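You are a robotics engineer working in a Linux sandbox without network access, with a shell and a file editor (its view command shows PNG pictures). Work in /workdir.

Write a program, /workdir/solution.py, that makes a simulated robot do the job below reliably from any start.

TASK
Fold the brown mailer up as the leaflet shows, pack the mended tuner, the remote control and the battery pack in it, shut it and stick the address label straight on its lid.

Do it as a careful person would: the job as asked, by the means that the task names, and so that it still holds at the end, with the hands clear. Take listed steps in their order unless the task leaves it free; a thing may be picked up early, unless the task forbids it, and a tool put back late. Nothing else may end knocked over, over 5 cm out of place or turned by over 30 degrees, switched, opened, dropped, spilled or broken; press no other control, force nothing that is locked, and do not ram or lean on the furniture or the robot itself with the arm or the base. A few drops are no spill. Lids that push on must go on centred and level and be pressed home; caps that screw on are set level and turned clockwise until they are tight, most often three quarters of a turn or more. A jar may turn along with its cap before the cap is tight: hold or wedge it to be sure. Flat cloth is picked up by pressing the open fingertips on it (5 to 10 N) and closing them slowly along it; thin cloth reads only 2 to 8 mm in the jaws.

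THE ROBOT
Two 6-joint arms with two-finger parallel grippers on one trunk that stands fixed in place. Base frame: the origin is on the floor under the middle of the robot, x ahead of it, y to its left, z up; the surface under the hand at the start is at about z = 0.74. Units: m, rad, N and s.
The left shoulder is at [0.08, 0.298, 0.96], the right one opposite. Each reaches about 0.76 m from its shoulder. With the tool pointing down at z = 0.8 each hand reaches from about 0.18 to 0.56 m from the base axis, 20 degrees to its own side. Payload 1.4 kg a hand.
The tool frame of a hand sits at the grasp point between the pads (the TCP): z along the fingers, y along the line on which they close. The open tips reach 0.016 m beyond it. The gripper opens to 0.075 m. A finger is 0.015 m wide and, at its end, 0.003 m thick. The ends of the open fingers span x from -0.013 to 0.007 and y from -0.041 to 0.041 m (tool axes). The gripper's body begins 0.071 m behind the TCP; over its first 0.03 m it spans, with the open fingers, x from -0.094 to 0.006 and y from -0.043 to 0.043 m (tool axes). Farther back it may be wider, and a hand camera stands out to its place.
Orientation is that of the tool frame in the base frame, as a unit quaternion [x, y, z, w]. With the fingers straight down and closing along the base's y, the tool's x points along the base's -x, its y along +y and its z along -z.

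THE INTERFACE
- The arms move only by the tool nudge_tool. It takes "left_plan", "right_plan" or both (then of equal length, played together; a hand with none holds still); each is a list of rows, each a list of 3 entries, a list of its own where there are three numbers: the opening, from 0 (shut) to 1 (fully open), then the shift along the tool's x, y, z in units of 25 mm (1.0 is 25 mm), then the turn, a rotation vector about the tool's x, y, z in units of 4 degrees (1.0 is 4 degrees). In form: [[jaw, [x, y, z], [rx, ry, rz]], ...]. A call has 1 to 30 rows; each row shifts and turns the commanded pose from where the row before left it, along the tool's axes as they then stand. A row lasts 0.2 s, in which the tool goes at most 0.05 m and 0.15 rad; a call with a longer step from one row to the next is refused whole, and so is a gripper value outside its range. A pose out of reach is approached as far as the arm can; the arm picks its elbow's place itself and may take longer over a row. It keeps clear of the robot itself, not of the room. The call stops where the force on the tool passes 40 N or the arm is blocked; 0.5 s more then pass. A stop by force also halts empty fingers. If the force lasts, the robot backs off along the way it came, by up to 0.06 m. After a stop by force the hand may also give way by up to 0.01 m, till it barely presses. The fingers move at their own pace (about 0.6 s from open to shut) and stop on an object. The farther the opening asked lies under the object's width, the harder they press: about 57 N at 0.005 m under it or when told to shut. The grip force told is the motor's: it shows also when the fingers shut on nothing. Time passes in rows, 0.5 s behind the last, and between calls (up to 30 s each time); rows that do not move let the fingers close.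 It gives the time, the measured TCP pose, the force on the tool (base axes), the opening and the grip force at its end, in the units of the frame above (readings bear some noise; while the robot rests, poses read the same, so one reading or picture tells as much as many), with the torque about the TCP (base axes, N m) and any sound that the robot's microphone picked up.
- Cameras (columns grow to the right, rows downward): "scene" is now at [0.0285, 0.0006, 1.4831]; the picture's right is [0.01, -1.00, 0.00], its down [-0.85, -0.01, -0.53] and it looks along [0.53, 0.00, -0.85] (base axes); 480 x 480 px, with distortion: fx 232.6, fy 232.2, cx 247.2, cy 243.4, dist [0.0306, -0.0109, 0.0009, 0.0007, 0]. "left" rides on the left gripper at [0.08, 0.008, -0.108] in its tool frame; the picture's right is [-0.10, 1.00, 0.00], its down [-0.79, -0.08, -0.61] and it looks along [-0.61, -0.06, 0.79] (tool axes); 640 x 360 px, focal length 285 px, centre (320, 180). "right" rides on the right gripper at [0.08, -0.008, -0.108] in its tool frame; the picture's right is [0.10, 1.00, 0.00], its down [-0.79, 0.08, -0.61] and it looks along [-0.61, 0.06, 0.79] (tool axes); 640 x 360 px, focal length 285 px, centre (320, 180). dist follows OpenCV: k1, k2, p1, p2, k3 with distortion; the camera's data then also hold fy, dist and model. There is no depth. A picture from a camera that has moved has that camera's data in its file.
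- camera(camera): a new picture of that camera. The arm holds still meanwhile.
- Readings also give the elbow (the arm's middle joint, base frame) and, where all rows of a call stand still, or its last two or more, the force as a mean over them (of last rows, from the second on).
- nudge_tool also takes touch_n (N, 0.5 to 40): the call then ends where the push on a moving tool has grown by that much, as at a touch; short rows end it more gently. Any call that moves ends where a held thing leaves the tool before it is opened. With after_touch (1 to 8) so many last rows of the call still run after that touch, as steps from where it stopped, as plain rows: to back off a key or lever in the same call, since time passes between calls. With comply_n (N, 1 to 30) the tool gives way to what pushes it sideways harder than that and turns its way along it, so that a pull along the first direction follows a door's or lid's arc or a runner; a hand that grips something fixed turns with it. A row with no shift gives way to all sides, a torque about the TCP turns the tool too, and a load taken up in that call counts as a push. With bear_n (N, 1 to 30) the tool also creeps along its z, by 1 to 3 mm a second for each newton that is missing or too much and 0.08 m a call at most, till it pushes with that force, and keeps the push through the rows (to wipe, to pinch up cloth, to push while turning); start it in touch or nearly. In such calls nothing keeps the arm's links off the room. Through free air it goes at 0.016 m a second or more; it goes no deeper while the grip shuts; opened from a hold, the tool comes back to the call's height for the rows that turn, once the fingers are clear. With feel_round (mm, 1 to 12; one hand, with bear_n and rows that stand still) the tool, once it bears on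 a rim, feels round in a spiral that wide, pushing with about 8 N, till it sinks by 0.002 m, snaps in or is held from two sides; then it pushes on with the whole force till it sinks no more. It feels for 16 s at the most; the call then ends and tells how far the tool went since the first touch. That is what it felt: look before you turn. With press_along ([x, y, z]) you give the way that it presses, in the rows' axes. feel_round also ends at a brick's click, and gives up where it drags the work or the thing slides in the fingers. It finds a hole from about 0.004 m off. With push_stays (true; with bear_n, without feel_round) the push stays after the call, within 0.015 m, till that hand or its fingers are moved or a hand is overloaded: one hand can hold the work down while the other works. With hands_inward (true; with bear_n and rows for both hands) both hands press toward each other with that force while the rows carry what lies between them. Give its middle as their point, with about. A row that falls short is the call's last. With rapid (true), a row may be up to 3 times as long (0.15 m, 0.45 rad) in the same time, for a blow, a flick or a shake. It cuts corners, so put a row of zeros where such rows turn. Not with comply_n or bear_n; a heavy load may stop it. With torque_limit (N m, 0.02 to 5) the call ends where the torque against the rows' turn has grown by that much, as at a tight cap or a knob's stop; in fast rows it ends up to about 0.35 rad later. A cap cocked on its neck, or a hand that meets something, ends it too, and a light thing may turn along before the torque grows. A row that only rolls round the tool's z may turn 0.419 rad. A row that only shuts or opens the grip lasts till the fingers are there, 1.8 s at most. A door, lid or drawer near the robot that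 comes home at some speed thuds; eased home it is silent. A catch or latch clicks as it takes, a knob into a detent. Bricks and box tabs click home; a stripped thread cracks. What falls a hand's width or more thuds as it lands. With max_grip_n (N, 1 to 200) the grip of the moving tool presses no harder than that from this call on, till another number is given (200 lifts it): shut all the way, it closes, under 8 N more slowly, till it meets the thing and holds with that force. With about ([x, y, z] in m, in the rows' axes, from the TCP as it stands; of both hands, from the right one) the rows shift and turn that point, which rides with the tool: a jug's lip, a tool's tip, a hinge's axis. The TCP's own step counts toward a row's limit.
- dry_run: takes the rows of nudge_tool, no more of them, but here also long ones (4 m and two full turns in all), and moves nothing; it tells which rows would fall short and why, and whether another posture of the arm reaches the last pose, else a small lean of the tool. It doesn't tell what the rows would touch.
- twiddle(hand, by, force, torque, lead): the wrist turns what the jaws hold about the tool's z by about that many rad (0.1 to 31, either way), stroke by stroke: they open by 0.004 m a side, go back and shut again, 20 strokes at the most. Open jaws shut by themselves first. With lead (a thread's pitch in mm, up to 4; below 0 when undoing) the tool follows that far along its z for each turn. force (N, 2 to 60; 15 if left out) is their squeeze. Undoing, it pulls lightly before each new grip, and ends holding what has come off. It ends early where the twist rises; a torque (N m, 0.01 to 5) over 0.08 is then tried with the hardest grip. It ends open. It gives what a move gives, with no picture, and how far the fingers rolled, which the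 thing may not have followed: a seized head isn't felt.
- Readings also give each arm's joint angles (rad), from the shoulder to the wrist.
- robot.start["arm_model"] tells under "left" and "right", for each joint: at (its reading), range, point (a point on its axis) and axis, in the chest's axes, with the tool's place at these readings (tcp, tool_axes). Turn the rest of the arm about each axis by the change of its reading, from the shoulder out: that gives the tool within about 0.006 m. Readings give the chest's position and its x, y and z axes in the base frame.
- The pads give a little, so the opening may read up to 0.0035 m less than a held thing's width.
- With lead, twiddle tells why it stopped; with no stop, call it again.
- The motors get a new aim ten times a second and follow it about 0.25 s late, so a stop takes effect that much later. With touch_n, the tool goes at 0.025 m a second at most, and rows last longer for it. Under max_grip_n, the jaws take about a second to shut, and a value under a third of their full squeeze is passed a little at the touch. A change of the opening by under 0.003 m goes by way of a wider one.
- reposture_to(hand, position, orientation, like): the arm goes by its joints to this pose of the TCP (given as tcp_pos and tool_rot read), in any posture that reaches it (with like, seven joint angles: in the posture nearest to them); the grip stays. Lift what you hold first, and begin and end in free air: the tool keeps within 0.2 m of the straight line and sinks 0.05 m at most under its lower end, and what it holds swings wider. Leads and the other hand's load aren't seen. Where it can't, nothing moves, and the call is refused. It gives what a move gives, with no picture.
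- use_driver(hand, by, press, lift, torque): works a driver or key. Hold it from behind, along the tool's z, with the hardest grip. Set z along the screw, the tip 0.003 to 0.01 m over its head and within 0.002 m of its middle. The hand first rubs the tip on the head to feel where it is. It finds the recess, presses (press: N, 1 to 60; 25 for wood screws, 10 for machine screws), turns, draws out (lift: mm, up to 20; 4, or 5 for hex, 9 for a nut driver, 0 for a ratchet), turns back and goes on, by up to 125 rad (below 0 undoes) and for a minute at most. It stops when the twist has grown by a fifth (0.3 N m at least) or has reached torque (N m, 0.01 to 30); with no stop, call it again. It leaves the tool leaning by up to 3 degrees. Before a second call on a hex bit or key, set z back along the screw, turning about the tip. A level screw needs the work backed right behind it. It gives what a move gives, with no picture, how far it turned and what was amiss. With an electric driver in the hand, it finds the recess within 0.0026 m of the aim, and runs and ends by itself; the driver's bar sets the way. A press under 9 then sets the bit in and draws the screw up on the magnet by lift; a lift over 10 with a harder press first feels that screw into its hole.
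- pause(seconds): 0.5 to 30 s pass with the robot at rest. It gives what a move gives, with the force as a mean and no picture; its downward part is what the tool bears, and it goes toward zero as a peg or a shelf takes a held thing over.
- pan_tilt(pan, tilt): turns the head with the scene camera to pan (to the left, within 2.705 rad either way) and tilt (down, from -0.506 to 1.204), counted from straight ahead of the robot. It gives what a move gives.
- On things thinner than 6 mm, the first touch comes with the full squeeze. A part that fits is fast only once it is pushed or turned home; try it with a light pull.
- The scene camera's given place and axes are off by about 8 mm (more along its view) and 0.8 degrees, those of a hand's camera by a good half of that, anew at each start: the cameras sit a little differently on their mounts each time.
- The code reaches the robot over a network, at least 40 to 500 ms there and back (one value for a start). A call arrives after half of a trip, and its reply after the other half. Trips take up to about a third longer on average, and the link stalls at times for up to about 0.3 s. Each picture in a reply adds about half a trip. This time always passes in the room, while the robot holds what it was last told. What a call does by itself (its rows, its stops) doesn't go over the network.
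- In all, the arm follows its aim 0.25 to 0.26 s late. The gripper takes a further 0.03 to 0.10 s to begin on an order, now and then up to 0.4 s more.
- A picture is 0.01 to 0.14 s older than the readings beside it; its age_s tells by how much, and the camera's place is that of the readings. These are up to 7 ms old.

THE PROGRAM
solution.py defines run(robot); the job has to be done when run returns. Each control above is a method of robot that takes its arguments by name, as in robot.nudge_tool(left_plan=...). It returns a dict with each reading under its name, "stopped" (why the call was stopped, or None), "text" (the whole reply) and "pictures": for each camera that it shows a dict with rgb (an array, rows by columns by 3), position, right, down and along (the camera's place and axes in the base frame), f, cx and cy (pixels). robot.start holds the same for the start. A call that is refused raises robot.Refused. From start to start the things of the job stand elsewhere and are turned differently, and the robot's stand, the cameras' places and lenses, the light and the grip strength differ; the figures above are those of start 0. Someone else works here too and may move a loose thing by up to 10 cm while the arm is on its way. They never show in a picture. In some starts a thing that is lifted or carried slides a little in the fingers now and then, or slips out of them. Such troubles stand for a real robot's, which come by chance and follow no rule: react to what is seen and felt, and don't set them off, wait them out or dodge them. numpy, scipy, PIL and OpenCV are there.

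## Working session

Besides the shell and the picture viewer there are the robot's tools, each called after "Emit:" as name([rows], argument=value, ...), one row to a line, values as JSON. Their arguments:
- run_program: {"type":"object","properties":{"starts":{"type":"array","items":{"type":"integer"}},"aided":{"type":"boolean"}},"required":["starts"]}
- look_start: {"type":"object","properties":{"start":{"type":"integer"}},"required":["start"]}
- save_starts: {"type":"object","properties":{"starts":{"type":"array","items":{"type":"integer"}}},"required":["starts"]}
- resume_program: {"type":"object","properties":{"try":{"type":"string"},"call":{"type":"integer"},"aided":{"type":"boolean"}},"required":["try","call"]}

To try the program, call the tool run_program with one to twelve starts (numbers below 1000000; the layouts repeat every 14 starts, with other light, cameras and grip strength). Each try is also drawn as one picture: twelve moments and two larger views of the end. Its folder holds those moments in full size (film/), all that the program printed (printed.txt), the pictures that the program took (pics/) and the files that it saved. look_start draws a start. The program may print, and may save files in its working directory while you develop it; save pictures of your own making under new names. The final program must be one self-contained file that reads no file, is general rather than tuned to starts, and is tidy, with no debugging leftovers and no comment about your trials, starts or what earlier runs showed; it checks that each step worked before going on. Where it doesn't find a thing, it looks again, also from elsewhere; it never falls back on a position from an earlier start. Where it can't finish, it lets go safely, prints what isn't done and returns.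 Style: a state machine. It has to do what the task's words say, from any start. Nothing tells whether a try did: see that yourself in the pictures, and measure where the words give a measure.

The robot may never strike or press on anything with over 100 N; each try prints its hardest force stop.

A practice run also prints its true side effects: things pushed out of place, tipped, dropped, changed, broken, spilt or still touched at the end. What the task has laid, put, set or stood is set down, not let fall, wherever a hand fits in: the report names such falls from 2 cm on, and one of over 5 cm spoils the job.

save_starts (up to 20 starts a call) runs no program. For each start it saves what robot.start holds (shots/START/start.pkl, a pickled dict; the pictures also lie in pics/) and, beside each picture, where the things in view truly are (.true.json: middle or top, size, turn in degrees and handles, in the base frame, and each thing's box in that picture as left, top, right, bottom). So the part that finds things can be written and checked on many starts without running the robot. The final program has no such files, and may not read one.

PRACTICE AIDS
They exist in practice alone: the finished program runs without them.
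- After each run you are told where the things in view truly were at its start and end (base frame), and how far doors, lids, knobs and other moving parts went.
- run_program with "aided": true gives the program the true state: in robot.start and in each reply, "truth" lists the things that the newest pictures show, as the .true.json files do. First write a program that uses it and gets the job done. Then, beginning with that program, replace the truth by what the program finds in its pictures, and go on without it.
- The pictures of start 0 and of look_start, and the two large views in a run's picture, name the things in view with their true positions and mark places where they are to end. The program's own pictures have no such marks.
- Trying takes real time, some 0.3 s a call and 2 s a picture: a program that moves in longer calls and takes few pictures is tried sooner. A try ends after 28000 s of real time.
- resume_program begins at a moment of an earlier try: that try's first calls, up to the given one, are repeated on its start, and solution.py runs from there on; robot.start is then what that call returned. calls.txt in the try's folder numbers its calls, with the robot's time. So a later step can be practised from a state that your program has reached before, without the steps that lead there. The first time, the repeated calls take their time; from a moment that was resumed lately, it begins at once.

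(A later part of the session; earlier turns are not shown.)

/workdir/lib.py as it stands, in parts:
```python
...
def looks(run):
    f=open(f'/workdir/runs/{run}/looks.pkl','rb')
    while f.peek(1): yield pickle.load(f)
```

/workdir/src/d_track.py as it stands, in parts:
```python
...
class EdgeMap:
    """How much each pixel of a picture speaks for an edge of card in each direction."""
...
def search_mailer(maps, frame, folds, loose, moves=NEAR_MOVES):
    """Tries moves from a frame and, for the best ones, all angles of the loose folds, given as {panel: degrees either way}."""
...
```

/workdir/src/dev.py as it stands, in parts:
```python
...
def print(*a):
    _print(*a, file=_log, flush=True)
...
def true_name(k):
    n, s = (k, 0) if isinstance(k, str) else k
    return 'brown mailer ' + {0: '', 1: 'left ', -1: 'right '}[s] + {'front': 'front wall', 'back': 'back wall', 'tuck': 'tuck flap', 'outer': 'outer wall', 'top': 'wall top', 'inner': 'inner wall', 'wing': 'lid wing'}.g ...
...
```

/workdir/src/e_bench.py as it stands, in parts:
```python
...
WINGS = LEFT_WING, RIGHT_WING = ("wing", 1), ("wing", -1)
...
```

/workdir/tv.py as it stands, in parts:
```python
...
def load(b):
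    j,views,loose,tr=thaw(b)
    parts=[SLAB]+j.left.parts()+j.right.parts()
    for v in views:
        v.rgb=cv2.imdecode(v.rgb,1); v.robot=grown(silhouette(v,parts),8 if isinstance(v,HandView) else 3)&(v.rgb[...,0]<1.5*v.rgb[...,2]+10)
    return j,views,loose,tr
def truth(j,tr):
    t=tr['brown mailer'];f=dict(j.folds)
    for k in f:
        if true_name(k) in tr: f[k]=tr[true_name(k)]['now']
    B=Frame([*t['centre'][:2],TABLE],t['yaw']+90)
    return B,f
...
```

```bash
cd /workdir && for s in 29 31 32 33 35 36 38 39 41; do echo "=== $s"; grep -E 'raise_front_wall\+(15|20|22|23|24|26):' runs/099_start$s/log.txt | head -6 | cut -c1-160 | sed 's/raise_front_wall//'; done; grep PLAN runs/099_*/log.txt | grep array | cut -c1-60
```

```text
=== 29
#200 +15: (420,31)y0 t1  | le(-2,0,-2)F(2,0,2)
#205 +20: (416,49)y0 t17 B=80 Lid=-2 rfe=1 | re(1,0,0)F(-7,-2,-2)w2.2
#207 +22: (420,49)y-1 t17 B=81 Lid=-4 rw=-1 | le(-3,4,-8)F(-2,-1,2)
#211 +23: (434,39)y-8 t10 F=14 Lid=-2 lo=-0 ro=2 rw=-7 | le(10,5,-2)F(0,0,3) re(2,-3,-5)F(1,0,6)w2.2
#212 +24: (430,39)y-7 t5 F=41 B=86 | le(18,-2,4)F(-2,-1,4)w2.8
#213 +26: (420,39)y-7 t2 F=86 B=80 Lid=3 | le(-1,-6,-5)F(-4,-3,2)w2.5
=== 31
#150 +15: (420,-48)y-3 t1  | le(-2,0,-3)F(-1,1,2)
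#155 +20: (415,-23)y-4 t16 B=78 Lid=-1 rfe=1 | re(-1,1,-2)F(-5,-1,-1)w2.0
#157 +22: (422,-24)y-5 t17 B=79 Lid=-4 | le(-5,6,-10)F(0,0,2)
#158 +23: (431,-39)y-10 t10 F=12 Lid=-1 lo=0 ro=2 rw=-6 | le(1,3,0)F(0,1,2) re(0,-4,-7)F(-3,1,4)w2.0
#159 +24: (424,-40)y-9 t6 F=38 B=86 Lid=1 | le(6,-6,10)F(0,-3,4)w2.6
#160 +26: (423,-39)y-11 F=88 B=79 ro=1 | le(1,-5,-7)F(-3,-3,2)w2.4
=== 32
#156 +15: (423,-3)y0 t1  | le(-2,1,-1)F(0,1,2)
#161 +20: (420,19)y-1 t17 Lid=-0 rfe=1 | re(1,0,-1)F(-6,-1,-2)w2.0
#163 +22: (425,19)y-2 t17 B=79 Lid=-2 | le(-5,5,-8)F(1,1,2)
#164 +23: (436,7)y-8 t11 F=14 lo=-0 ro=2 rw=-7 | le(4,3,1)F(-2,1,3) re(0,-3,-9)F(0,1,6)w2.0
#165 +24: (428,5)y-7 t5 F=40 B=86 Lid=0 | le(9,-5,8)F(0,-2,3)w2.6
#166 +26: (427,6)y-7 t1 F=88 B=82 ro=1 | le(2,-8,-4)F(-4,-4,3)w2.3
=== 33
#159 +15: (424,-45)y-3 t1  | le(-4,1,-2)F(0,-1,2)
#164 +20: (422,-24)y-4 t17 B=76 Lid=-1 rfe=1 | re(1,1,1)F(-6,-1,-3)w2.3
#166 +22: (426,-24)y-5 t17 B=76 Lid=-3 lfe=1 lo=2 | le(-7,4,-9)F(0,-1,2)
#170 +23: (438,-41)y-10 t8 F=12 B=92 rw=-6 | le(0,3,-2)F(0,0,3) re(2,-3,-6)F(-1,1,4)w2.3
#171 +24: (432,-41)y-9 t3 F=41 B=84 Lid=-0 lo=-0 | le(6,-6,9)F(1,-3,3)w2.7
#172 +26: (433,-40)y-10 F=88 B=81 | le(6,-6,-2)F(-5,-1,6)w2.3
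=== 35
#168 +15: (414,-19)y-1 t1  | le(-1,-2,1)F(1,0,2)
#173 +20: (408,4)y-2 t16 B=76 Lid=0 rfe=1 | re(0,0,-2)F(-4,-2,-1)w1.9
#175 +22: (418,4)y-3 t17 B=78 Lid=-3 | le(0,4,-9)F(-2,-1,2)
#179 +23: (430,-12)y-10 t8 F=15 B=92 ro=2 rw=-8 | le(10,6,-6)F(-4,2,4) re(0,-4,-7)F(0,2,5)w1.9
#180 +24: (426,-13)y-10 t5 F=40 B=87 Lid=-2 lo=0 | le(18,-4,8)F(0,-2,-1)w3.0
#181 +26: (413,-11)y-10 t1 F=88 B=78 Lid=2 ro=1 | le(-3,-6,-5)F(-3,-4,2)w2.3
=== 36
#171 +15: (438,-15)y-1 t3  | le(-3,0,-5)F(1,1,3)
#176 +20: (443,7)y-1 t17 B=79 Lid=-7 lfe=1 rfe=1 | re(1,1,3)F(-3,-1,0)w2.0
#178 +22: (443,7)y-2 t17 lo=2 | le(-6,4,-7)F(1,0,2)
#179 +23: (457,-11)y-10 t8 F=2 B=96 Lid=-8 rw=-7 | le(-6,5,-9)F(0,1,2) re(-3,-6,-12)F(1,-1,4)w2.0
#180 +24: (454,-12)y-9 t3 F=39 B=90 | le(3,-5,10)F(0,-2,-2)w3.4
#181 +26: (450,-13)y-7 F=86 Lid=-10 lo=0 rw=-6 | le(7,-12,10)F(-4,0,8)w2.7
=== 38
#166 +15: (425,53)y1 t1  | le(-1,0,1)F(3,-1,0)
#171 +20: (424,72)y1 t17 B=85 Lid=-5 rfe=1 | re(0,0,-1)F(-7,-3,-2)w2.0
#173 +22: (425,72)y0 t17 lo=2 | le(-6,4,-4)F(1,0,2)
#177 +23: (439,61)y-5 t10 F=10 lo=-0 ro=2 rw=-5 | le(0,3,-2)F(-1,1,3) re(1,-1,-4)F(2,0,6)w2.0
#178 +24: (433,60)y-4 t4 F=41 | le(9,-5,8)F(0,-1,4)w2.3
#179 +26: (435,62)y-5 t1 F=88 rfe=-0 | le(7,-6,-2)F(-3,-3,2)w2.3
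=== 39
#139 +15: (423,-23)y-3 t1 rw=-1 | le(-3,2,-5)F(0,0,1)
#144 +20: (419,0)y-4 t16 B=78 Lid=-1 lfe=1 rfe=1 | re(-1,0,-1)F(-7,-2,-3)w2.0
#146 +22: (423,0)y-5 t17 B=78 | le(-6,5,-8)F(0,-1,2)
#150 +23: (435,-14)y-11 t10 F=11 B=92 rw=-6 | le(1,1,0)F(1,-2,2) re(1,-3,-5)F(2,1,5)w2.0
#151 +24: (429,-16)y-10 t6 F=37 B=88 lo=-0 | le(6,-9,12)F(0,-3,3)w2.6
#152 +26: (428,-15)y-10 F=88 B=81 | le(3,-11,-3)F(-4,-4,2)w2.3
=== 41
#126 +15: (429,57)y1 t2  | le(-1,1,-1)F(3,-2,0)
#131 +20: (421,77)y0 t16 B=77 Lid=1 lfe=1 rfe=1 | re(0,0,0)F(-3,-1,0)w2.0
#133 +22: (427,78)y-1 t17  | le(-7,6,-7)F(1,1,4)
#134 +23: (439,63)y-7 t11 F=9 Lid=2 lo=0 ro=2 rw=-6 | le(1,2,2)F(2,-1,3) re(3,-4,-6)F(0,0,7)w2.0
#135 +24: (434,63)y-6 t6 F=37 B=82 Lid=5 | le(6,-6,11)F(1,-4,4)w2.8
#136 +26: (434,64)y-7 F=88 B=76 ro=1 | le(5,-6,-6)F(-4,-5,2)w2.4
runs/099_start29/log.txt:PLAN [0.36 0.03] [array([ 0.1, -0.6
runs/099_start31/log.txt:PLAN [ 0.349 -0.05 ] [array([ 0.3, 
runs/099_start32/log.txt:PLAN [ 0.36 -0.  ] [array([ 0.5, -0
runs/099_start33/log.txt:PLAN [ 0.36 -0.05] [array([ 0.2, -0
runs/099_start34/log.txt:PLAN [0.33 0.11] [array([ 0.2,  0.1
runs/099_start35/log.txt:PLAN [ 0.339 -0.02 ] [array([ 0.4, 
runs/099_start36/log.txt:PLAN [ 0.325 -0.02 ] [array([ 0.3, 
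runs/099_start37/log.txt:PLAN [0.352 0.11 ] [array([-0. , -0
runs/099_start38/log.txt:PLAN [0.36 0.05] [array([ 0.3, -0.1
runs/099_start39/log.txt:PLAN [ 0.36  -0.025] [array([ 0. , 
runs/099_start41/log.txt:PLAN [0.337 0.055] [array([ 0.1, -0
```

```bash
cd /workdir && for s in 39 38 36; do echo "=== $s"; awk '/^## raise_side/{c++} c==1&&/^## (latch_side|release)/{exit} c==1' runs/099_start$s/log.txt | grep -v 'fold_ear+[789]' | cut -c1-170; done; cat te.py | head -40; cat tv.py | head -40
```

```text
=== 39
## raise_side call 228 t 403 11:39:17
   !! miss left 2 [ 16  15 169 -49  66  47]
#236 fold_ear+10: (424,-12)y10 lfe=172 | le(2,4,-3)F(3,2,3)
#237 fold_ear+11: (424,-12)y10 lfe=93 | le(-3,0,1)F(1,0,-3)
   LOOK#241 fold_ear+13 q0.39 0.4s mv(-0,-0,0) err(-2,-0,0.6) lfe=92/93
#248 fold_ear+10: (426,-13)y9 lbe=169 | le(0,1,-1)F(-3,3,3)
#249 fold_ear+11: (426,-13)y9 lbe=90 | le(2,1,1)F(-1,-1,-3)
   LOOK#253 fold_ear+13 q0.38 0.5s mv(0,-2,-0) err(-1,-1,0.9) lbe=88/90 lw=-1/3
#254 raise_side+19: (426,-13)y9  | le(0,1,0)F(-1,-1,-2)
   LOOK#258 raise_side+20 q0.43 0.4s mv(0,1,-0) err(-1,0,0.7) 
#259 raise_side+21: (420,-19)y10 t17 ro=17 | re(-3,1,-1)F(2,1,15)w2.0
#260 raise_side+22: (420,-19)y10 t17  | le(-3,0,-3)F(1,0,2)
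#261 raise_side+23: (417,-21)y12 rfe=93 rbe=92 lo=37 lt=2 li=1 ro=5 | le(4,4,5)F(2,6,4) re(-2,-4,-1)F(-7,-4,15)w2.1
   LOOK#265 raise_side+25 q0.37 0.5s mv(-10,-7,3) err(-1,-0,0.8) lo=40/37
#266 raise_side+27: (417,-22)y13 lo=81 lt=-20 li=-12 | le(4,5,4)F(-3,10,-1)
   !! miss left 2 [  5  47 153 -82  45  61]
#267 raise_side+28: (417,-22)y13 F=89 lo=49 lt=-5 li=0 | le(-4,2,-6)F(1,-1,1)
## roll_side call 267 t 466 11:41:03
   !! miss left 3 [ -5  44 158 -82  36  57]
#268 roll_side+16: (417,-21)y12 lo=54 | le(-2,1,-1)F(1,-2,-4)
   LOOK#272 roll_side+17 q0.42 0.4s mv(1,0,-0) err(-2,0,0.7) lo=55/54
   !! miss left 3 [ 27  18 144 -32  76  56]
#273 roll_side+18: (429,-38)y10 lo=90 lt=-13 li=-5 lw=66 | le(4,31,-17)F(-3,16,6)
   LOOK#277 roll_side+20 q0.29 2.5s mv(7,-20,-2) err(-2,-1,0.2) Lid=8 lt=78/-13 lw=0/66
   !! stopped in row 9 (left hand): the force on the tool passed its limit at 40 N (the readings are from after the stop); the commanded pose is now the measured one
#281 roll_side+21: (432,-41)y9 lfe=96 lbe=96 lt=20 li=10 | le(-4,54,10)F(-4,15,15)
   !! left hand out of reach, approached as far as the arm can: row 4 (row 4: the arm would meet the other arm; short by 0.003 m and 0.052 rad)
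#283 roll_side+22: (432,-41)y9 lt=31 li=7 | le(-2,30,34)F(0,1,3)
#284 roll_side+23: (432,-41)y9 lfe=95 lbe=94 lt=30 li=8 | le(-7,23,8)F(1,3,3)
roll_side: the inner wall did not come down against the ears
## FAILED roll_side
=== 38
## raise_side call 255 t 394 11:38:18
   !! miss left 6 [ -8   9 169 -31  49  27]
   !! miss left 4 [  2  14 169 -46  56  39]
#262 fold_ear+10: (421,57)y13 lfe=172 | le(1,4,-4)F(2,2,3)
#263 fold_ear+11: (421,57)y13 lfe=92 | le(-3,0,0)F(2,0,-3)
   LOOK#267 fold_ear+13 q0.46 0.5s mv(-0,-2,0) err(-3,2,-0.9) lfe=91/92
#274 fold_ear+10: (424,56)y11 lbe=170 | le(2,2,-4)F(-2,1,4)
#275 fold_ear+11: (424,56)y11 lbe=95 | le(3,1,1)F(0,-2,-2)
   LOOK#279 fold_ear+13 q0.43 0.5s mv(3,-2,-1) err(-0,2,0.1) lbe=96/95
#280 raise_side+19: (424,56)y11 Lid=-2 | le(-2,1,-2)F(-3,-2,-1)
   LOOK#284 raise_side+20 q0.43 0.4s mv(-0,1,0) err(-0,3,0.3) 
#285 raise_side+21: (416,50)y13 t16 rfe=92 ro=16 | re(-4,1,-1)F(6,3,7)w2.0
#286 raise_side+22: (416,50)y13 t16  | le(-3,0,-4)F(0,1,2)
#287 raise_side+23: (412,46)y14 rfe=94 lbe=89 lo=36 lt=2 li=2 ro=3 | le(1,2,0)F(1,5,4) re(-4,-4,-2)F(-6,-5,13)w2.3
   LOOK#291 raise_side+25 q0.44 0.6s mv(-15,-11,3) err(-3,-0,0.0) lo=38/36
#292 raise_side+27: (410,45)y16 F=89 rfe=95 lo=87 lt=-33 li=-19 | le(25,3,17)F(2,8,0)
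#293 raise_side+28: (410,45)y16 lo=68 lt=-28 li=-15 | le(22,5,2)F(3,2,4)
## roll_side call 293 t 447 11:39:53
#294 roll_side+16: (410,46)y16 lo=59 lt=-10 li=-4 | le(-2,0,-2)F(0,-1,-4)
   LOOK#298 roll_side+17 q0.45 0.5s mv(-0,1,2) err(0,0,0.2) lo=56/59
   !! miss left 3 [ 16  12 154 -34  70  53]
#299 roll_side+18: (411,46)y16 lbe=91 lo=90 lt=26 li=52 lw=-6 | le(4,6,-2)F(0,4,1)
   LOOK#303 roll_side+20 q0.46 0.5s mv(0,1,-0) err(-1,1,-0.0) B=84/92 lt=61/26
#304 roll_side+21: (411,46)y16 li=97 lw=-3 | le(2,1,1)F(-2,4,4)
#305 roll_side+22: (411,46)y16 lfe=90 lt=43 li=129 | le(1,-1,7)F(1,-1,4)w13.7
#306 roll_side+23: (411,46)y16 lt=56 li=124 | le(1,2,5)F(0,1,2)w8.6
=== 36
## raise_side call 249 t 388 11:39:11
#256 fold_ear+10: (438,-8)y8 lfe=172 | le(5,3,-2)F(3,1,3)
#257 fold_ear+11: (437,-8)y8 lfe=92 | le(-4,1,-1)F(2,0,-3)
   LOOK#261 fold_ear+13 q0.43 0.5s mv(3,0,0) err(1,1,-0.3) lfe=92/92
#268 fold_ear+10: (438,-8)y8 lbe=170 | le(1,0,-2)F(-3,1,4)
#269 fold_ear+11: (438,-8)y8 lbe=88 | le(0,2,1)F(0,-1,-2)
   LOOK#273 fold_ear+13 q0.44 0.5s mv(3,-3,1) err(1,2,-0.2) lbe=87/88
#274 raise_side+19: (438,-8)y8  | le(-2,-1,-1)F(-5,-1,0)
   LOOK#278 raise_side+20 q0.45 0.4s mv(-0,2,-0) err(1,4,-0.3) 
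#279 raise_side+21: (438,-13)y7 t16 ro=16 | re(-2,-2,1)F(5,1,6)w2.0
#280 raise_side+22: (438,-14)y7 t16  | le(-3,0,-3)F(0,1,2)
#281 raise_side+23: (432,-19)y10 rfe=94 rbe=93 lo=36 lt=2 li=1 ro=3 | le(3,4,4)F(2,6,3) re(-4,-6,-1)F(-6,-5,14)w2.0
   LOOK#285 raise_side+25 q0.38 0.5s mv(-10,-13,1) err(-1,1,-1.4) lo=38/36
#286 raise_side+27: (432,-19)y10 lo=89 lt=0 li=0 | le(1,-3,3)F(-2,3,-4)
#287 raise_side+28: (432,-18)y10 lo=52 | le(-5,1,-6)F(1,-1,1)
## roll_side call 287 t 437 11:40:33
#288 roll_side+16: (432,-18)y10 lo=53 | le(-6,1,-4)F(1,-2,-4)
   LOOK#292 roll_side+17 q0.37 0.6s mv(-0,1,0) err(-1,1,-1.0) lo=50/53
#293 roll_side+18: (432,-18)y10 lo=90 lt=59 li=13 | le(-1,4,-4)F(0,3,-1)
   LOOK#297 roll_side+20 q0.40 0.5s mv(0,0,-0) err(-1,2,-1.1) lt=59/60
#298 roll_side+21: (432,-18)y10 lt=100 li=20 | le(-3,-2,-1)F(-2,3,3)
#299 roll_side+22: (432,-18)y10 lt=70 li=103 | le(-2,-2,10)F(0,-1,5)w13.3
#300 roll_side+23: (432,-18)y10 lfe=90 lt=73 li=107 | le(-2,0,9)F(-2,1,6)w9.2
"""te.py RUN... : tracker against truth"""
from tv import *
cv2.setNumThreads(1)
for r in sys.argv[1:]:
    E=[];lid=None;t=time.time()
    for n,tag,j,views,loose,tr,T,tf in prepared(r):
        if lid is not None and j.folds['lid']==was: was,j.folds['lid']=j.folds['lid'],lid
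        else: was=j.folds['lid']
        B,f,q=track(j,[EdgeMap(v) for v in views],loose)
        lid=f['lid'];e=np.r_[T.into(B.o)[:2]*1e3,B.yaw-T.yaw];p=np.r_[T.into(j.box.o)[:2]*1e3,j.box.yaw-T.yaw];E.append(np.r_[e,q])
        fe={k:(round(j.folds[k]),round(f[k]),round(tf[k])) for k in f if true_name(k) in tr and (k in loose and abs(f[k]-tf[k])>(3 if k in('back','front') else 7))}
        if np.abs(e*[1,1,2]).max()>4 or fe: print(' ',n,tag,'err',e.round(1),'prior',p.round(),'q',round(q,2),'tilt',tr['brown mailer']['tilt'],fe or '','lid',round(lid),tr.get('brown mailer lid',{}).get('now'))
    E=np.array(E);print(r,len(E),'median',np.median(abs(E),0).round(2),'minq',E[:,3].min().round(2),'s/look',round((time.time()-t)/len(E),2))
from lib import *
import lib
def load(b):
    j,views,loose,tr=thaw(b)
    parts=[SLAB]+j.left.parts()+j.right.parts()
    for v in views:
        v.rgb=cv2.imdecode(v.rgb,1); v.robot=grown(silhouette(v,parts),8 if isinstance(v,HandView) else 3)&(v.rgb[...,0]<1.5*v.rgb[...,2]+10)
    return j,views,loose,tr
def truth(j,tr):
    t=tr['brown mailer'];f=dict(j.folds)
    for k in f:
        if true_name(k) in tr: f[k]=tr[true_name(k)]['now']
    B=Frame([*t['centre'][:2],TABLE],t['yaw']+90)
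    return B,f
def draw(v,B,f,col=(0,255,0),im=None):
    if im is None:
        im=np.clip(v.rgb*1.25,0,255).astype(np.uint8);im[v.robot]//=2
    S=Shape(f);p=S.points[S.seen_from(B.into(v.p),np.ones(len(S.points),bool))];uv=v.project(B.out(p));uv=uv[v.inside(uv,2)].round().astype(int)
    im[uv[:,1],uv[:,0]]=col
    if isinstance(v,HandView): im[uv[:,1]+1,uv[:,0]]=col;im[uv[:,1],uv[:,0]+1]=col;im[uv[:,1]+1,uv[:,0]+1]=col
    return im
def row(views,ims,B):
    c=views[2].project(B.out((0.04,0,0.05))).astype(int)
    return np.hstack([ims[0][::-1,::-1],ims[1][::-1,::-1],cv2.resize(ims[2][c[1]-60:c[1]+60,c[0]-90:c[0]+90],None,fx=3,fy=3,interpolation=cv2.INTER_CUBIC)])
def scene_cal(run):
    p=sorted(lib._g.glob(f'/workdir/runs/{run}/pics/*_scene.png'))[1]
    d=json.load(open(p[:-3]+'json'));d['rgb']=cv2.imread(p)[...,::-1];v=View(d)
    B=thaw(next(looks(run))[2])[0].box
    assert read_blank(v,B)
    return v.p,v.R
def cal_views(run):
    calls=[int(l.split()[0].strip('.:')) for l in open(f'/workdir/runs/{run}/calls.txt') if 'camera' in l and l.split()[0].strip('.:').isdigit()]
    pics=sorted(lib._g.glob(f'/workdir/runs/{run}/pics/*.png'))[3:]
    j=thaw(next(looks(run))[2])[0];views=[]
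    for n,p in list(zip(calls,pics))[1:13]:
        d=json.load(open(p[:-3]+'json'));d['rgb']=cv2.imread(p)[...,::-1].copy();h=p.split('_')[-1][:-4]
        v=HandView(d,thaw(stored(run,n))[0].arms[h]);v.arm=j.arms[h];v.place();views.append(v)
    return j,views

def prepared(run):
```

```bash
cd /workdir && cat reach.py; cat lib.py; sed -n 40,60p tv.py; wc -l mock.py
```

```text
"""fast IK-only run of states: reach(states, setup) -> worst misses"""
from lib import *
import lib,sys
sys.path.insert(0,'/workdir/src');import kin
class R0: start=pickle.load(open('/workdir/shots/12/start.pkl','rb')); n=0
K={h:kin.Kin(R0.start,h) for h in HANDS}
lib.holds=lambda *a:True; lib.require=lambda *a:None
class Fast(Job):
    def __init__(s): super().__init__(R0); s.bad={}
    def locate(s,*a): pass
    def catch_up(s,*a,**k): pass
    def move(s,*keys,**k):
        s.clicks+=1
        fr=sys._getframe(1)
        while fr.f_code.co_name in('move','grip'): fr=fr.f_back
        tag=f'{fr.f_code.co_name[:12]}+{fr.f_lineno-fr.f_code.co_firstlineno}'
        arms=[a for a in s.both if any(a in k for k in keys)]
        for st in between({a:a.goal for a in arms},keys,0.05,0.3):
            for a,p in st.items():
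                q,m=a.solve(p.p,p.R);a.q=a.q_goal=q;a.goal=p
                pts=K[a.hand].fk(q,True)[2];v=np.vstack([np.linspace(pts[i],pts[i+1],5) for i in (2,3,4)])
                b=0.068-np.hypot(np.maximum(v[:,0]-0.15,0),np.maximum(np.maximum(v[:,2]-0.89,0.81-v[:,2]),0)).min()
                if m>0.002 and m*1000>s.bad.get(tag+a.hand[0],(0,))[0]: s.bad[tag+a.hand[0]]=(round(m*1000),'J'+''.join(str(i+1) for i in range(6) if min(abs(q[i]-a.limits[i]))<1e-3))
                if b>0.008: s.bad[tag+'body']=max((round(b*1000),''),s.bad.get(tag+'body',(0,'')))
    def text(s): return ' '.join(f'{k}:{v[0]}{v[1]}' for k,v in s.bad.items())
"""offline access to the program's code: from lib import *"""
import os,sys
os.makedirs('/tmp/lib',exist_ok=True); _d=os.getcwd(); os.chdir('/tmp/lib')
import glob as _g
_src=''.join(open(f).read() for f in sorted(_g.glob('/workdir/src/[a-z]_*.py'))+['/workdir/src/dev.py'])
exec(compile(_src,'src','exec')); os.chdir(_d); print=_print
def save(img,name='/workdir/v/a.png'):
    if os.path.exists(name): os.remove(name)
    cv2.imwrite(name,np.ascontiguousarray(img[...,::-1]) if img.ndim==3 else img)
def grid(ims,cols):
    h=max(i.shape[0] for i in ims);w=max(i.shape[1] for i in ims);rows=-(-len(ims)//cols)
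    o=np.zeros((rows*h,cols*w,3),np.uint8)
    for k,i in enumerate(ims):
        if i.ndim==2:i=np.dstack([i]*3)
        o[k//cols*h:k//cols*h+i.shape[0],k%cols*w:k%cols*w+i.shape[1]]=i
    return o
import json
def shot(n):
    st=pickle.load(open(f'/workdir/shots/{n}/start.pkl','rb'));T={}
    for c in ['scene','left','right']:
        for t in json.load(open(f'/workdir/shots/{n}/pics/000_{c}.true.json'))['things']: T[t['name']]=t
    t=T['brown mailer'];return st,T,Frame([*t['centre'][:2],0.74],t['yaw']+90)
def topview(v,B,us,vs,step,z=0.0):
    u,w=np.meshgrid(np.arange(us[1],us[0],-step),np.arange(vs[1],vs[0],-step),indexing='ij')
    return v.warp(B.out(np.stack([u,w,np.full_like(u,z)],-1))).copy()
def looks(run):
    f=open(f'/workdir/runs/{run}/looks.pkl','rb')
    while f.peek(1): yield pickle.load(f)
def prepared(run):
    c=f'/tmp/cal_{run}.pkl'
    if not os.path.exists(c):
        j=thaw(next(looks(run))[2])[0]
        pickle.dump(getattr(j,'head',None) or scene_cal(run),open(c,'wb'))
    head=pickle.load(open(c,'rb'))
    for n,tag,b in looks(run):
        j,views,loose,tr=load(b);views[2].p,views[2].R=head;B,f=truth(j,tr);B=Frame(B.o+[*j.bias[0],0],B.yaw)
        yield n,tag,j,views,loose,tr,B,f
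def track(j,M,loose):
    loose={'back':6,**{k:{'back':12,'front':12,'lid':18}.get(k,32) for k in loose}} if not isinstance(loose,dict) else loose
    B,f=search_mailer(M,j.box,j.folds,loose)
    return fit_mailer(M,B,f)
115 mock.py
```

```bash
cd /workdir && for s in 34 31; do echo "=== $s"; awk '/^## release/{c++} c==2{exit} c==1' runs/099_start$s/log.txt | cut -c1-250; done
```

```text
=== 34
## release call 168 t 322 11:35:10
#171 release+12: (470,109)y-8 B=85 Lid=-14 lfe=1 ro=-0 rw=1 | le(0,0,0)F(0,-2,-2) re(-1,-5,-1)F(-5,-1,0)
   !! miss left 14 [ 32 -33 169  -5  84 -66]
   !! miss right 10 [  6  69  24  82  20 -73]
#172 release+13: (466,107)y-11  | le(-1,0,-1)F(1,0,0) re(-2,1,-4)F(-1,1,-2)
   !! miss left 4 [-42   8  99  74  92 -21]
   !! miss right 17 [-42  14  93  78  89 -16]
#173 release+14: (466,107)y-11  | le(0,-1,-1)F(-2,-2,-2) re(-2,2,-1)F(-2,3,-1)
## assess call 173 t 338 11:35:31
   LOOK#177 assess+5 q0.29 2.0s mv(19,8,-18) err(-1,6,0.2) 
   LOOK#177 assess+5 q0.30 1.6s mv(16,6,-18) err(-3,3,0.3) B=49
   LOOK#177 assess+5 q0.37 1.7s mv(17,6,-18) err(-2,3,-0.1) 
#178 assess+7: (466,107)y-11  | le(1,2,-1)F(-4,-3,-2) re(-1,0,-3)F(-4,-1,-1)
   LOOK#182 assess+8 q0.37 1.2s mv(4,1,-0) err(2,4,-0.3) F=-2 B=67 Lid=-12 lo=1/0 lt=-1/1 ro=1/0 rt=7/0
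   LOOK#182 assess+8 q0.37 1.2s mv(4,1,-0) err(2,4,-0.3) F=-2 B=69 Lid=-16 lo=1/0 lt=-1/1 ro=1/0 rt=7/0 rw=-3/1
   LOOK#182 assess+8 q0.37 1.0s mv(4,1,-0) err(2,4,-0.3) F=-2 B=69 Lid=-16 lo=1/0 lt=-1/1 ro=1/0 rt=7/0 rw=-3/1
   LOOK#185 assess+9 q0.38 1.9s mv(0,0,-0) err(2,4,-0.3) F=-2 B=69 Lid=-17 T=11 lfe=1/1 lbe=-2 lo=1/0 lt=-0/1 li=-0/1 lw=49 rfe=-1 rbe=-3/-1 ro=1/0 rt=7/0 ri=-1/-0 rw=-2/1
#186 park+1: (466,107)y-11  | le(-2,0,0)F(-1,-3,-2) re(0,1,-1)F(-4,2,-2)
## retake_wing call 186 t 366 11:36:19
   !! miss left 5 [-12  40  78  42  35 -54]
#188 retake_wing+12: (466,107)y-11 B=71 | le(-3,-1,-3)F(5,2,-1)
   LOOK#192 retake_wing+13 q0.43 0.6s mv(-2,-4,0) err(1,-0,-0.3) B=70/71 Lid=-15/-14 T=7/0 lw=48/-3 rw=2
#193 retake_wing+14: (466,107)y-11  | le(-2,-1,-2)F(-5,-1,0)
#194 retake_wing+15: (466,107)y-11  | le(-1,0,-1)F(0,-1,-3)
retake_wing: the wing is not between the fingers
## FAILED retake_wing
=== 31
## release call 295 t 447 11:40:37
#298 release+12: (411,-73)y5 t4 B=85 rfe=90 lt=105 | le(1,1,0)F(1,0,0) re(2,-1,1)F(0,-1,0)
#299 release+13: (402,-82)y7 F=53 B=72 Lid=2 lfe=0 rfe=92 lt=60 li=1 | le(0,0,0)F(0,-1,-4) re(-1,-1,-2)F(0,0,-2)
#300 release+14: (402,-82)y7  | le(-2,0,-2)F(-2,-2,-2) re(-1,1,-1)F(-2,2,-2)
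## assess call 300 t 458 11:40:49
   LOOK#304 assess+5 q0.21 2.3s mv(-9,-23,-1) err(-1,6,-1.2) 
   LOOK#304 assess+5 q0.23 2.2s mv(-25,-34,3) err(-18,-5,2.5) B=51 Lid=8
   LOOK#304 assess+5 q0.30 1.6s mv(-8,-25,-2) err(-1,5,-2.5) 
#305 assess+7: (402,-82)y7  | le(-1,0,-1)F(-3,2,0) re(-1,-2,-1)F(0,1,1)
   LOOK#309 assess+8 q0.36 1.2s mv(1,-6,2) err(0,-1,-0.9) F=52 B=73 Lid=0 lo=5 lt=15/60 ro=2/3 rt=5/0
   LOOK#309 assess+8 q0.38 1.2s mv(1,-5,2) err(0,-1,-0.9) F=52 B=72 Lid=2 lo=3 lt=53/60 ro=3/3 rt=3/0
   LOOK#309 assess+8 q0.38 1.5s mv(1,-5,2) err(0,-1,-0.9) F=52 B=72 Lid=2 lo=3 lt=53/60 ro=3/3 rt=3/0
   LOOK#312 assess+9 q0.41 1.8s mv(0,-0,-0) err(0,-1,-1.0) F=52 B=72 Lid=1 T=0 lfe=84/0 lbe=49/50 lo=3 lt=53/60 li=4/1 lw=30/2 rfe=83/92 rbe=60 ro=4/3 rt=4/0 ri=-3/0 rw=0
#313 park+1: (402,-82)y7  | le(-1,0,-1)F(-2,-3,-2) re(-1,1,-2)F(-3,3,-2)
## retake_wing call 313 t 483 11:41:26
#314 retake_wing+12: (402,-82)y7 lo=0 | le(-2,3,-5)F(0,0,3)
   LOOK#318 retake_wing+13 q0.44 0.5s mv(-0,0,0) err(-0,-0,-0.8) B=73/72 Lid=1/2 lw=29/2
#319 retake_wing+14: (402,-83)y6 B=70 lw=1 | le(0,1,-3)F(-3,3,1)
#320 retake_wing+15: (402,-83)y6  | le(1,1,-2)F(0,0,-3)
retake_wing: the wing is not between the fingers
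## FAILED retake_wing
```

```bash
cd /workdir && cat ov.py; python3 ov.py 099_start31 312 318 && cp v/a.png v/b.png && python3 ov.py 099_start34 185 192 && python3 -c "
import cv2,numpy as np
a=cv2.imread('v/b.png');b=cv2.imread('v/a.png');cv2.imwrite('v/c.png',np.vstack([a,b]))"
```

```text
"""ov.py RUN call... : tracker overlays (green = found, red = truth)"""
from tv import *
rows=[];want=list(map(int,sys.argv[2:]))
for n,tag,b in looks(sys.argv[1]):
    if n not in want: continue
    j,views,loose,tr=load(b)
    B,f,q=track(j,[EdgeMap(v) for v in views],loose);print(n,tag,round(q,2),{k:(round(j.folds[k]),round(f[k])) for k in ('back','lid',*loose)})
    ims=[draw(v,B,f) for v in views]
    c=views[2].project(B.out((0.04,0,0.1))).astype(int)
    rows.append(np.hstack([ims[0][::-1,::-1],ims[1][::-1,::-1],cv2.resize(ims[2][c[1]-60:c[1]+60,c[0]-70:c[0]+70],None,fx=3,fy=3,interpolation=cv2.INTER_CUBIC)]))
save(np.vstack(rows))
312 assess+9 0.39 {'back': (72, 72), 'lid': (2, 1), 'front': (52, 52), 'tuck': (-1, 0), ('front ear', 1): (83, 84), ('back ear', 1): (87, 92), ('outer', 1): (3, 2), ('top', 1): (53, 52), ('inner', 1): (0, 6), ('wing', 1): (2, 31), ('front ear', -1): (91, 92), ('back ear', -1): (62, 59), ('outer', -1): (3, 4), ('top', -1): (3, 3), ('inner', -1): (0, -1), ('wing', -1): (0, 0)}
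318 retake_wing+13 0.44 {'back': (72, 73), 'lid': (1, 0), ('wing', 1): (30, 29)}
185 assess+9 0.37 {'back': (69, 69), 'lid': (-16, -17), 'front': (-2, -2), 'tuck': (-2, -2), ('front ear', 1): (0, 1), ('back ear', 1): (0, -2), ('outer', 1): (1, 0), ('top', 1): (-1, -2), ('inner', 1): (0, 2), ('wing', 1): (-2, -1), ('front ear', -1): (0, -1), ('back ear', -1): (0, -3), ('outer', -1): (1, 1), ('top', -1): (7, 7), ('inner', -1): (0, -1), ('wing', -1): (-3, -3)}
192 retake_wing+13 0.43 {'back': (69, 70), 'lid': (-17, -15), ('wing', 1): (49, 48)}
```

View /workdir/v/c.png

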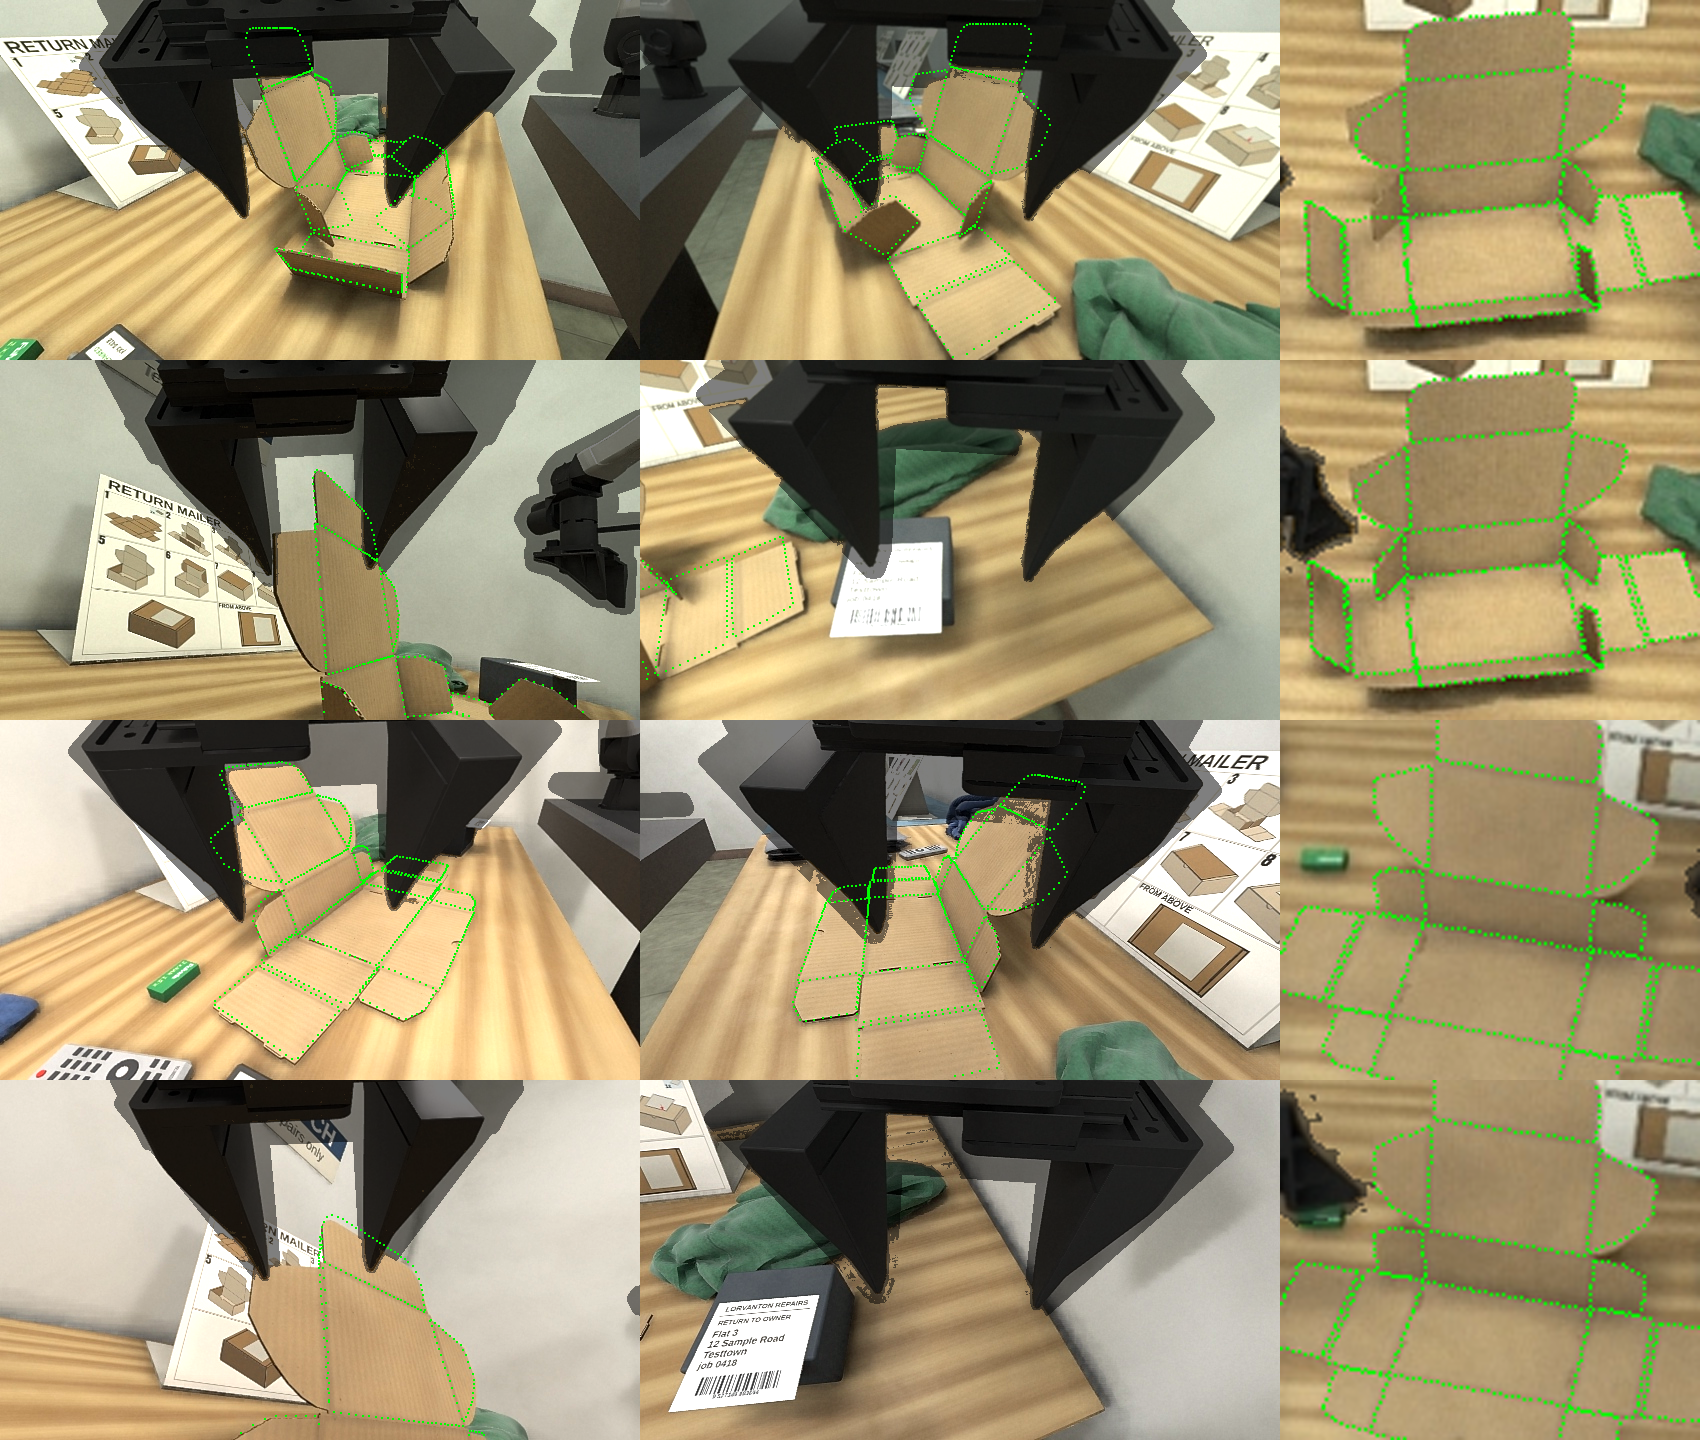

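```bash
cd /workdir && cat > tw.py <<'E'
"""tw.py RUN... : wide searches with a misleading prior, against truth"""
from tv import *
cv2.setNumThreads(1)
TAGS={'fold_ear+13':None,'raise_side+25':None,'roll_side+20':None,'take_wing+3':None,'bend_tuck+3':WINGS,'lower_lid+8':('tuck',),'bend_lid_wings+16':WINGS,'retake_wing+13':(LEFT_WING,),'square_back_wall+23':('front',),
      'assess+9':(*WINGS,'tuck',*[(e,s) for e in('front ear','back ear') for s in(1,-1)])}
res={}
t0=time.time()
for r in sys.argv[1:]:
    for n,tag,b in looks(r):
        if tag not in TAGS: continue
        j,views,loose,tr=load(b);T,tf=truth(j,tr);M=[EdgeMap(v) for v in views]
        if tr['brown mailer']['tilt']>6: continue
        for p in TAGS[tag] or loose:
            if true_name(p) not in tr: continue
            g={**j.folds,p:45}
            if p=='front': g[p]=75
            B,f=search_mailer(M,j.box,g,{'back':6,'lid':10,p:75 if p!='front' else 25})
            e=abs(f[p]-tf[p]); name=p if isinstance(p,str) else p[0]+'lr'[p[1]<0]
            res.setdefault(tag+' '+name,[]).append((r[9:],n,round(f[p]),round(tf[p])) if e>(14 if p!='front' else 5) else None)
for k,v in sorted(res.items()): print(k,f'{sum(x is None for x in v)}/{len(v)}',' '.join('%s#%d:%d/%d'%x for x in v if x)[:150])
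print(time.time()-t0, sum(x is not None for v in res.values() for x in v))
E
grep -h LOOK runs/099_start33/log.txt | awk '{print $2}' | uniq | tr '\n' ' '; python3 tw.py $(cd runs; ls -d 099_*)
```

```text
drag+13 drag+20 drag+13 drag+20 bend_wing+5 take_wing+3 set_back_wall+11 set_back_wall+20 raise_front_wall+16 raise_front_wall+31 fold_ear+8 fold_ear+13 fold_ear+8 fold_ear+13 hold_right_ears+6 square_back_wall+8 square_back_wall+14 square_back_wall+23 fold_ear+8 fold_ear+13 fold_ear+8 fold_ear+13 raise_side+20 raise_side+25 roll_side+17 roll_side+20 latch_side+11 take_wall+5 change_sides+7 fold_ear+8 fold_ear+13 fold_ear+8 fold_ear+13 raise_side+20 raise_side+25 roll_side+17 roll_side+20 latch_side+11 take_wall+5 carry_tray+11 pack+14 take_wall+5 carry_tray+11 bend_lid_wings+16 bend_tuck+3 lower_lid+8 tuck_in+13 press_lid+5 drag+13 drag+20 drag+13 drag+20 lay_label+8 label_on_lid+4 assess+9 back earl 7/9 32#499:63/90 32#541:-1/90
assess+9 back earr 4/4 
assess+9 front earl 8/9 39#401:27/93
assess+9 front earr 9/11 32#499:56/90 32#541:63/90
assess+9 tuck 3/3 
assess+9 wingl 3/10 29#478:31/2 31#312:31/2 31#341:38/1 31#370:41/1 32#541:56/-2 39#305:84/98 39#334:34/98
assess+9 wingr 1/3 34#215:38/1 34#245:41/1
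bend_lid_wings+16 wingl 4/4 
bend_lid_wings+16 wingr 4/4 
bend_tuck+3 wingl 4/4 
bend_tuck+3 wingr 4/4 
fold_ear+13 back earl 10/10 
fold_ear+13 back earr 15/15 
fold_ear+13 front earl 9/10 41#226:88/-2
fold_ear+13 front earr 13/13 
raise_side+25 outerl 2/10 29#331:31/2 31#278:27/1 32#279:91/36 33#270:95/34 35#280:2/36 36#285:-1/36 38#291:95/36 41#250:20/2
raise_side+25 outerr 3/5 32#361:-1/38 35#353:95/35
retake_wing+13 wingl 3/9 31#318:31/2 31#347:34/1 31#376:41/1 34#192:49/-3 34#222:49/-3 34#252:56/-3
roll_side+20 topl 4/7 29#343:77/133 38#303:63/26 39#277:77/-13
roll_side+20 topr 5/5 
square_back_wall+23 front 9/10 37#216:81/88
take_wing+3 wingl 11/11 
95.37368655204773 35
```

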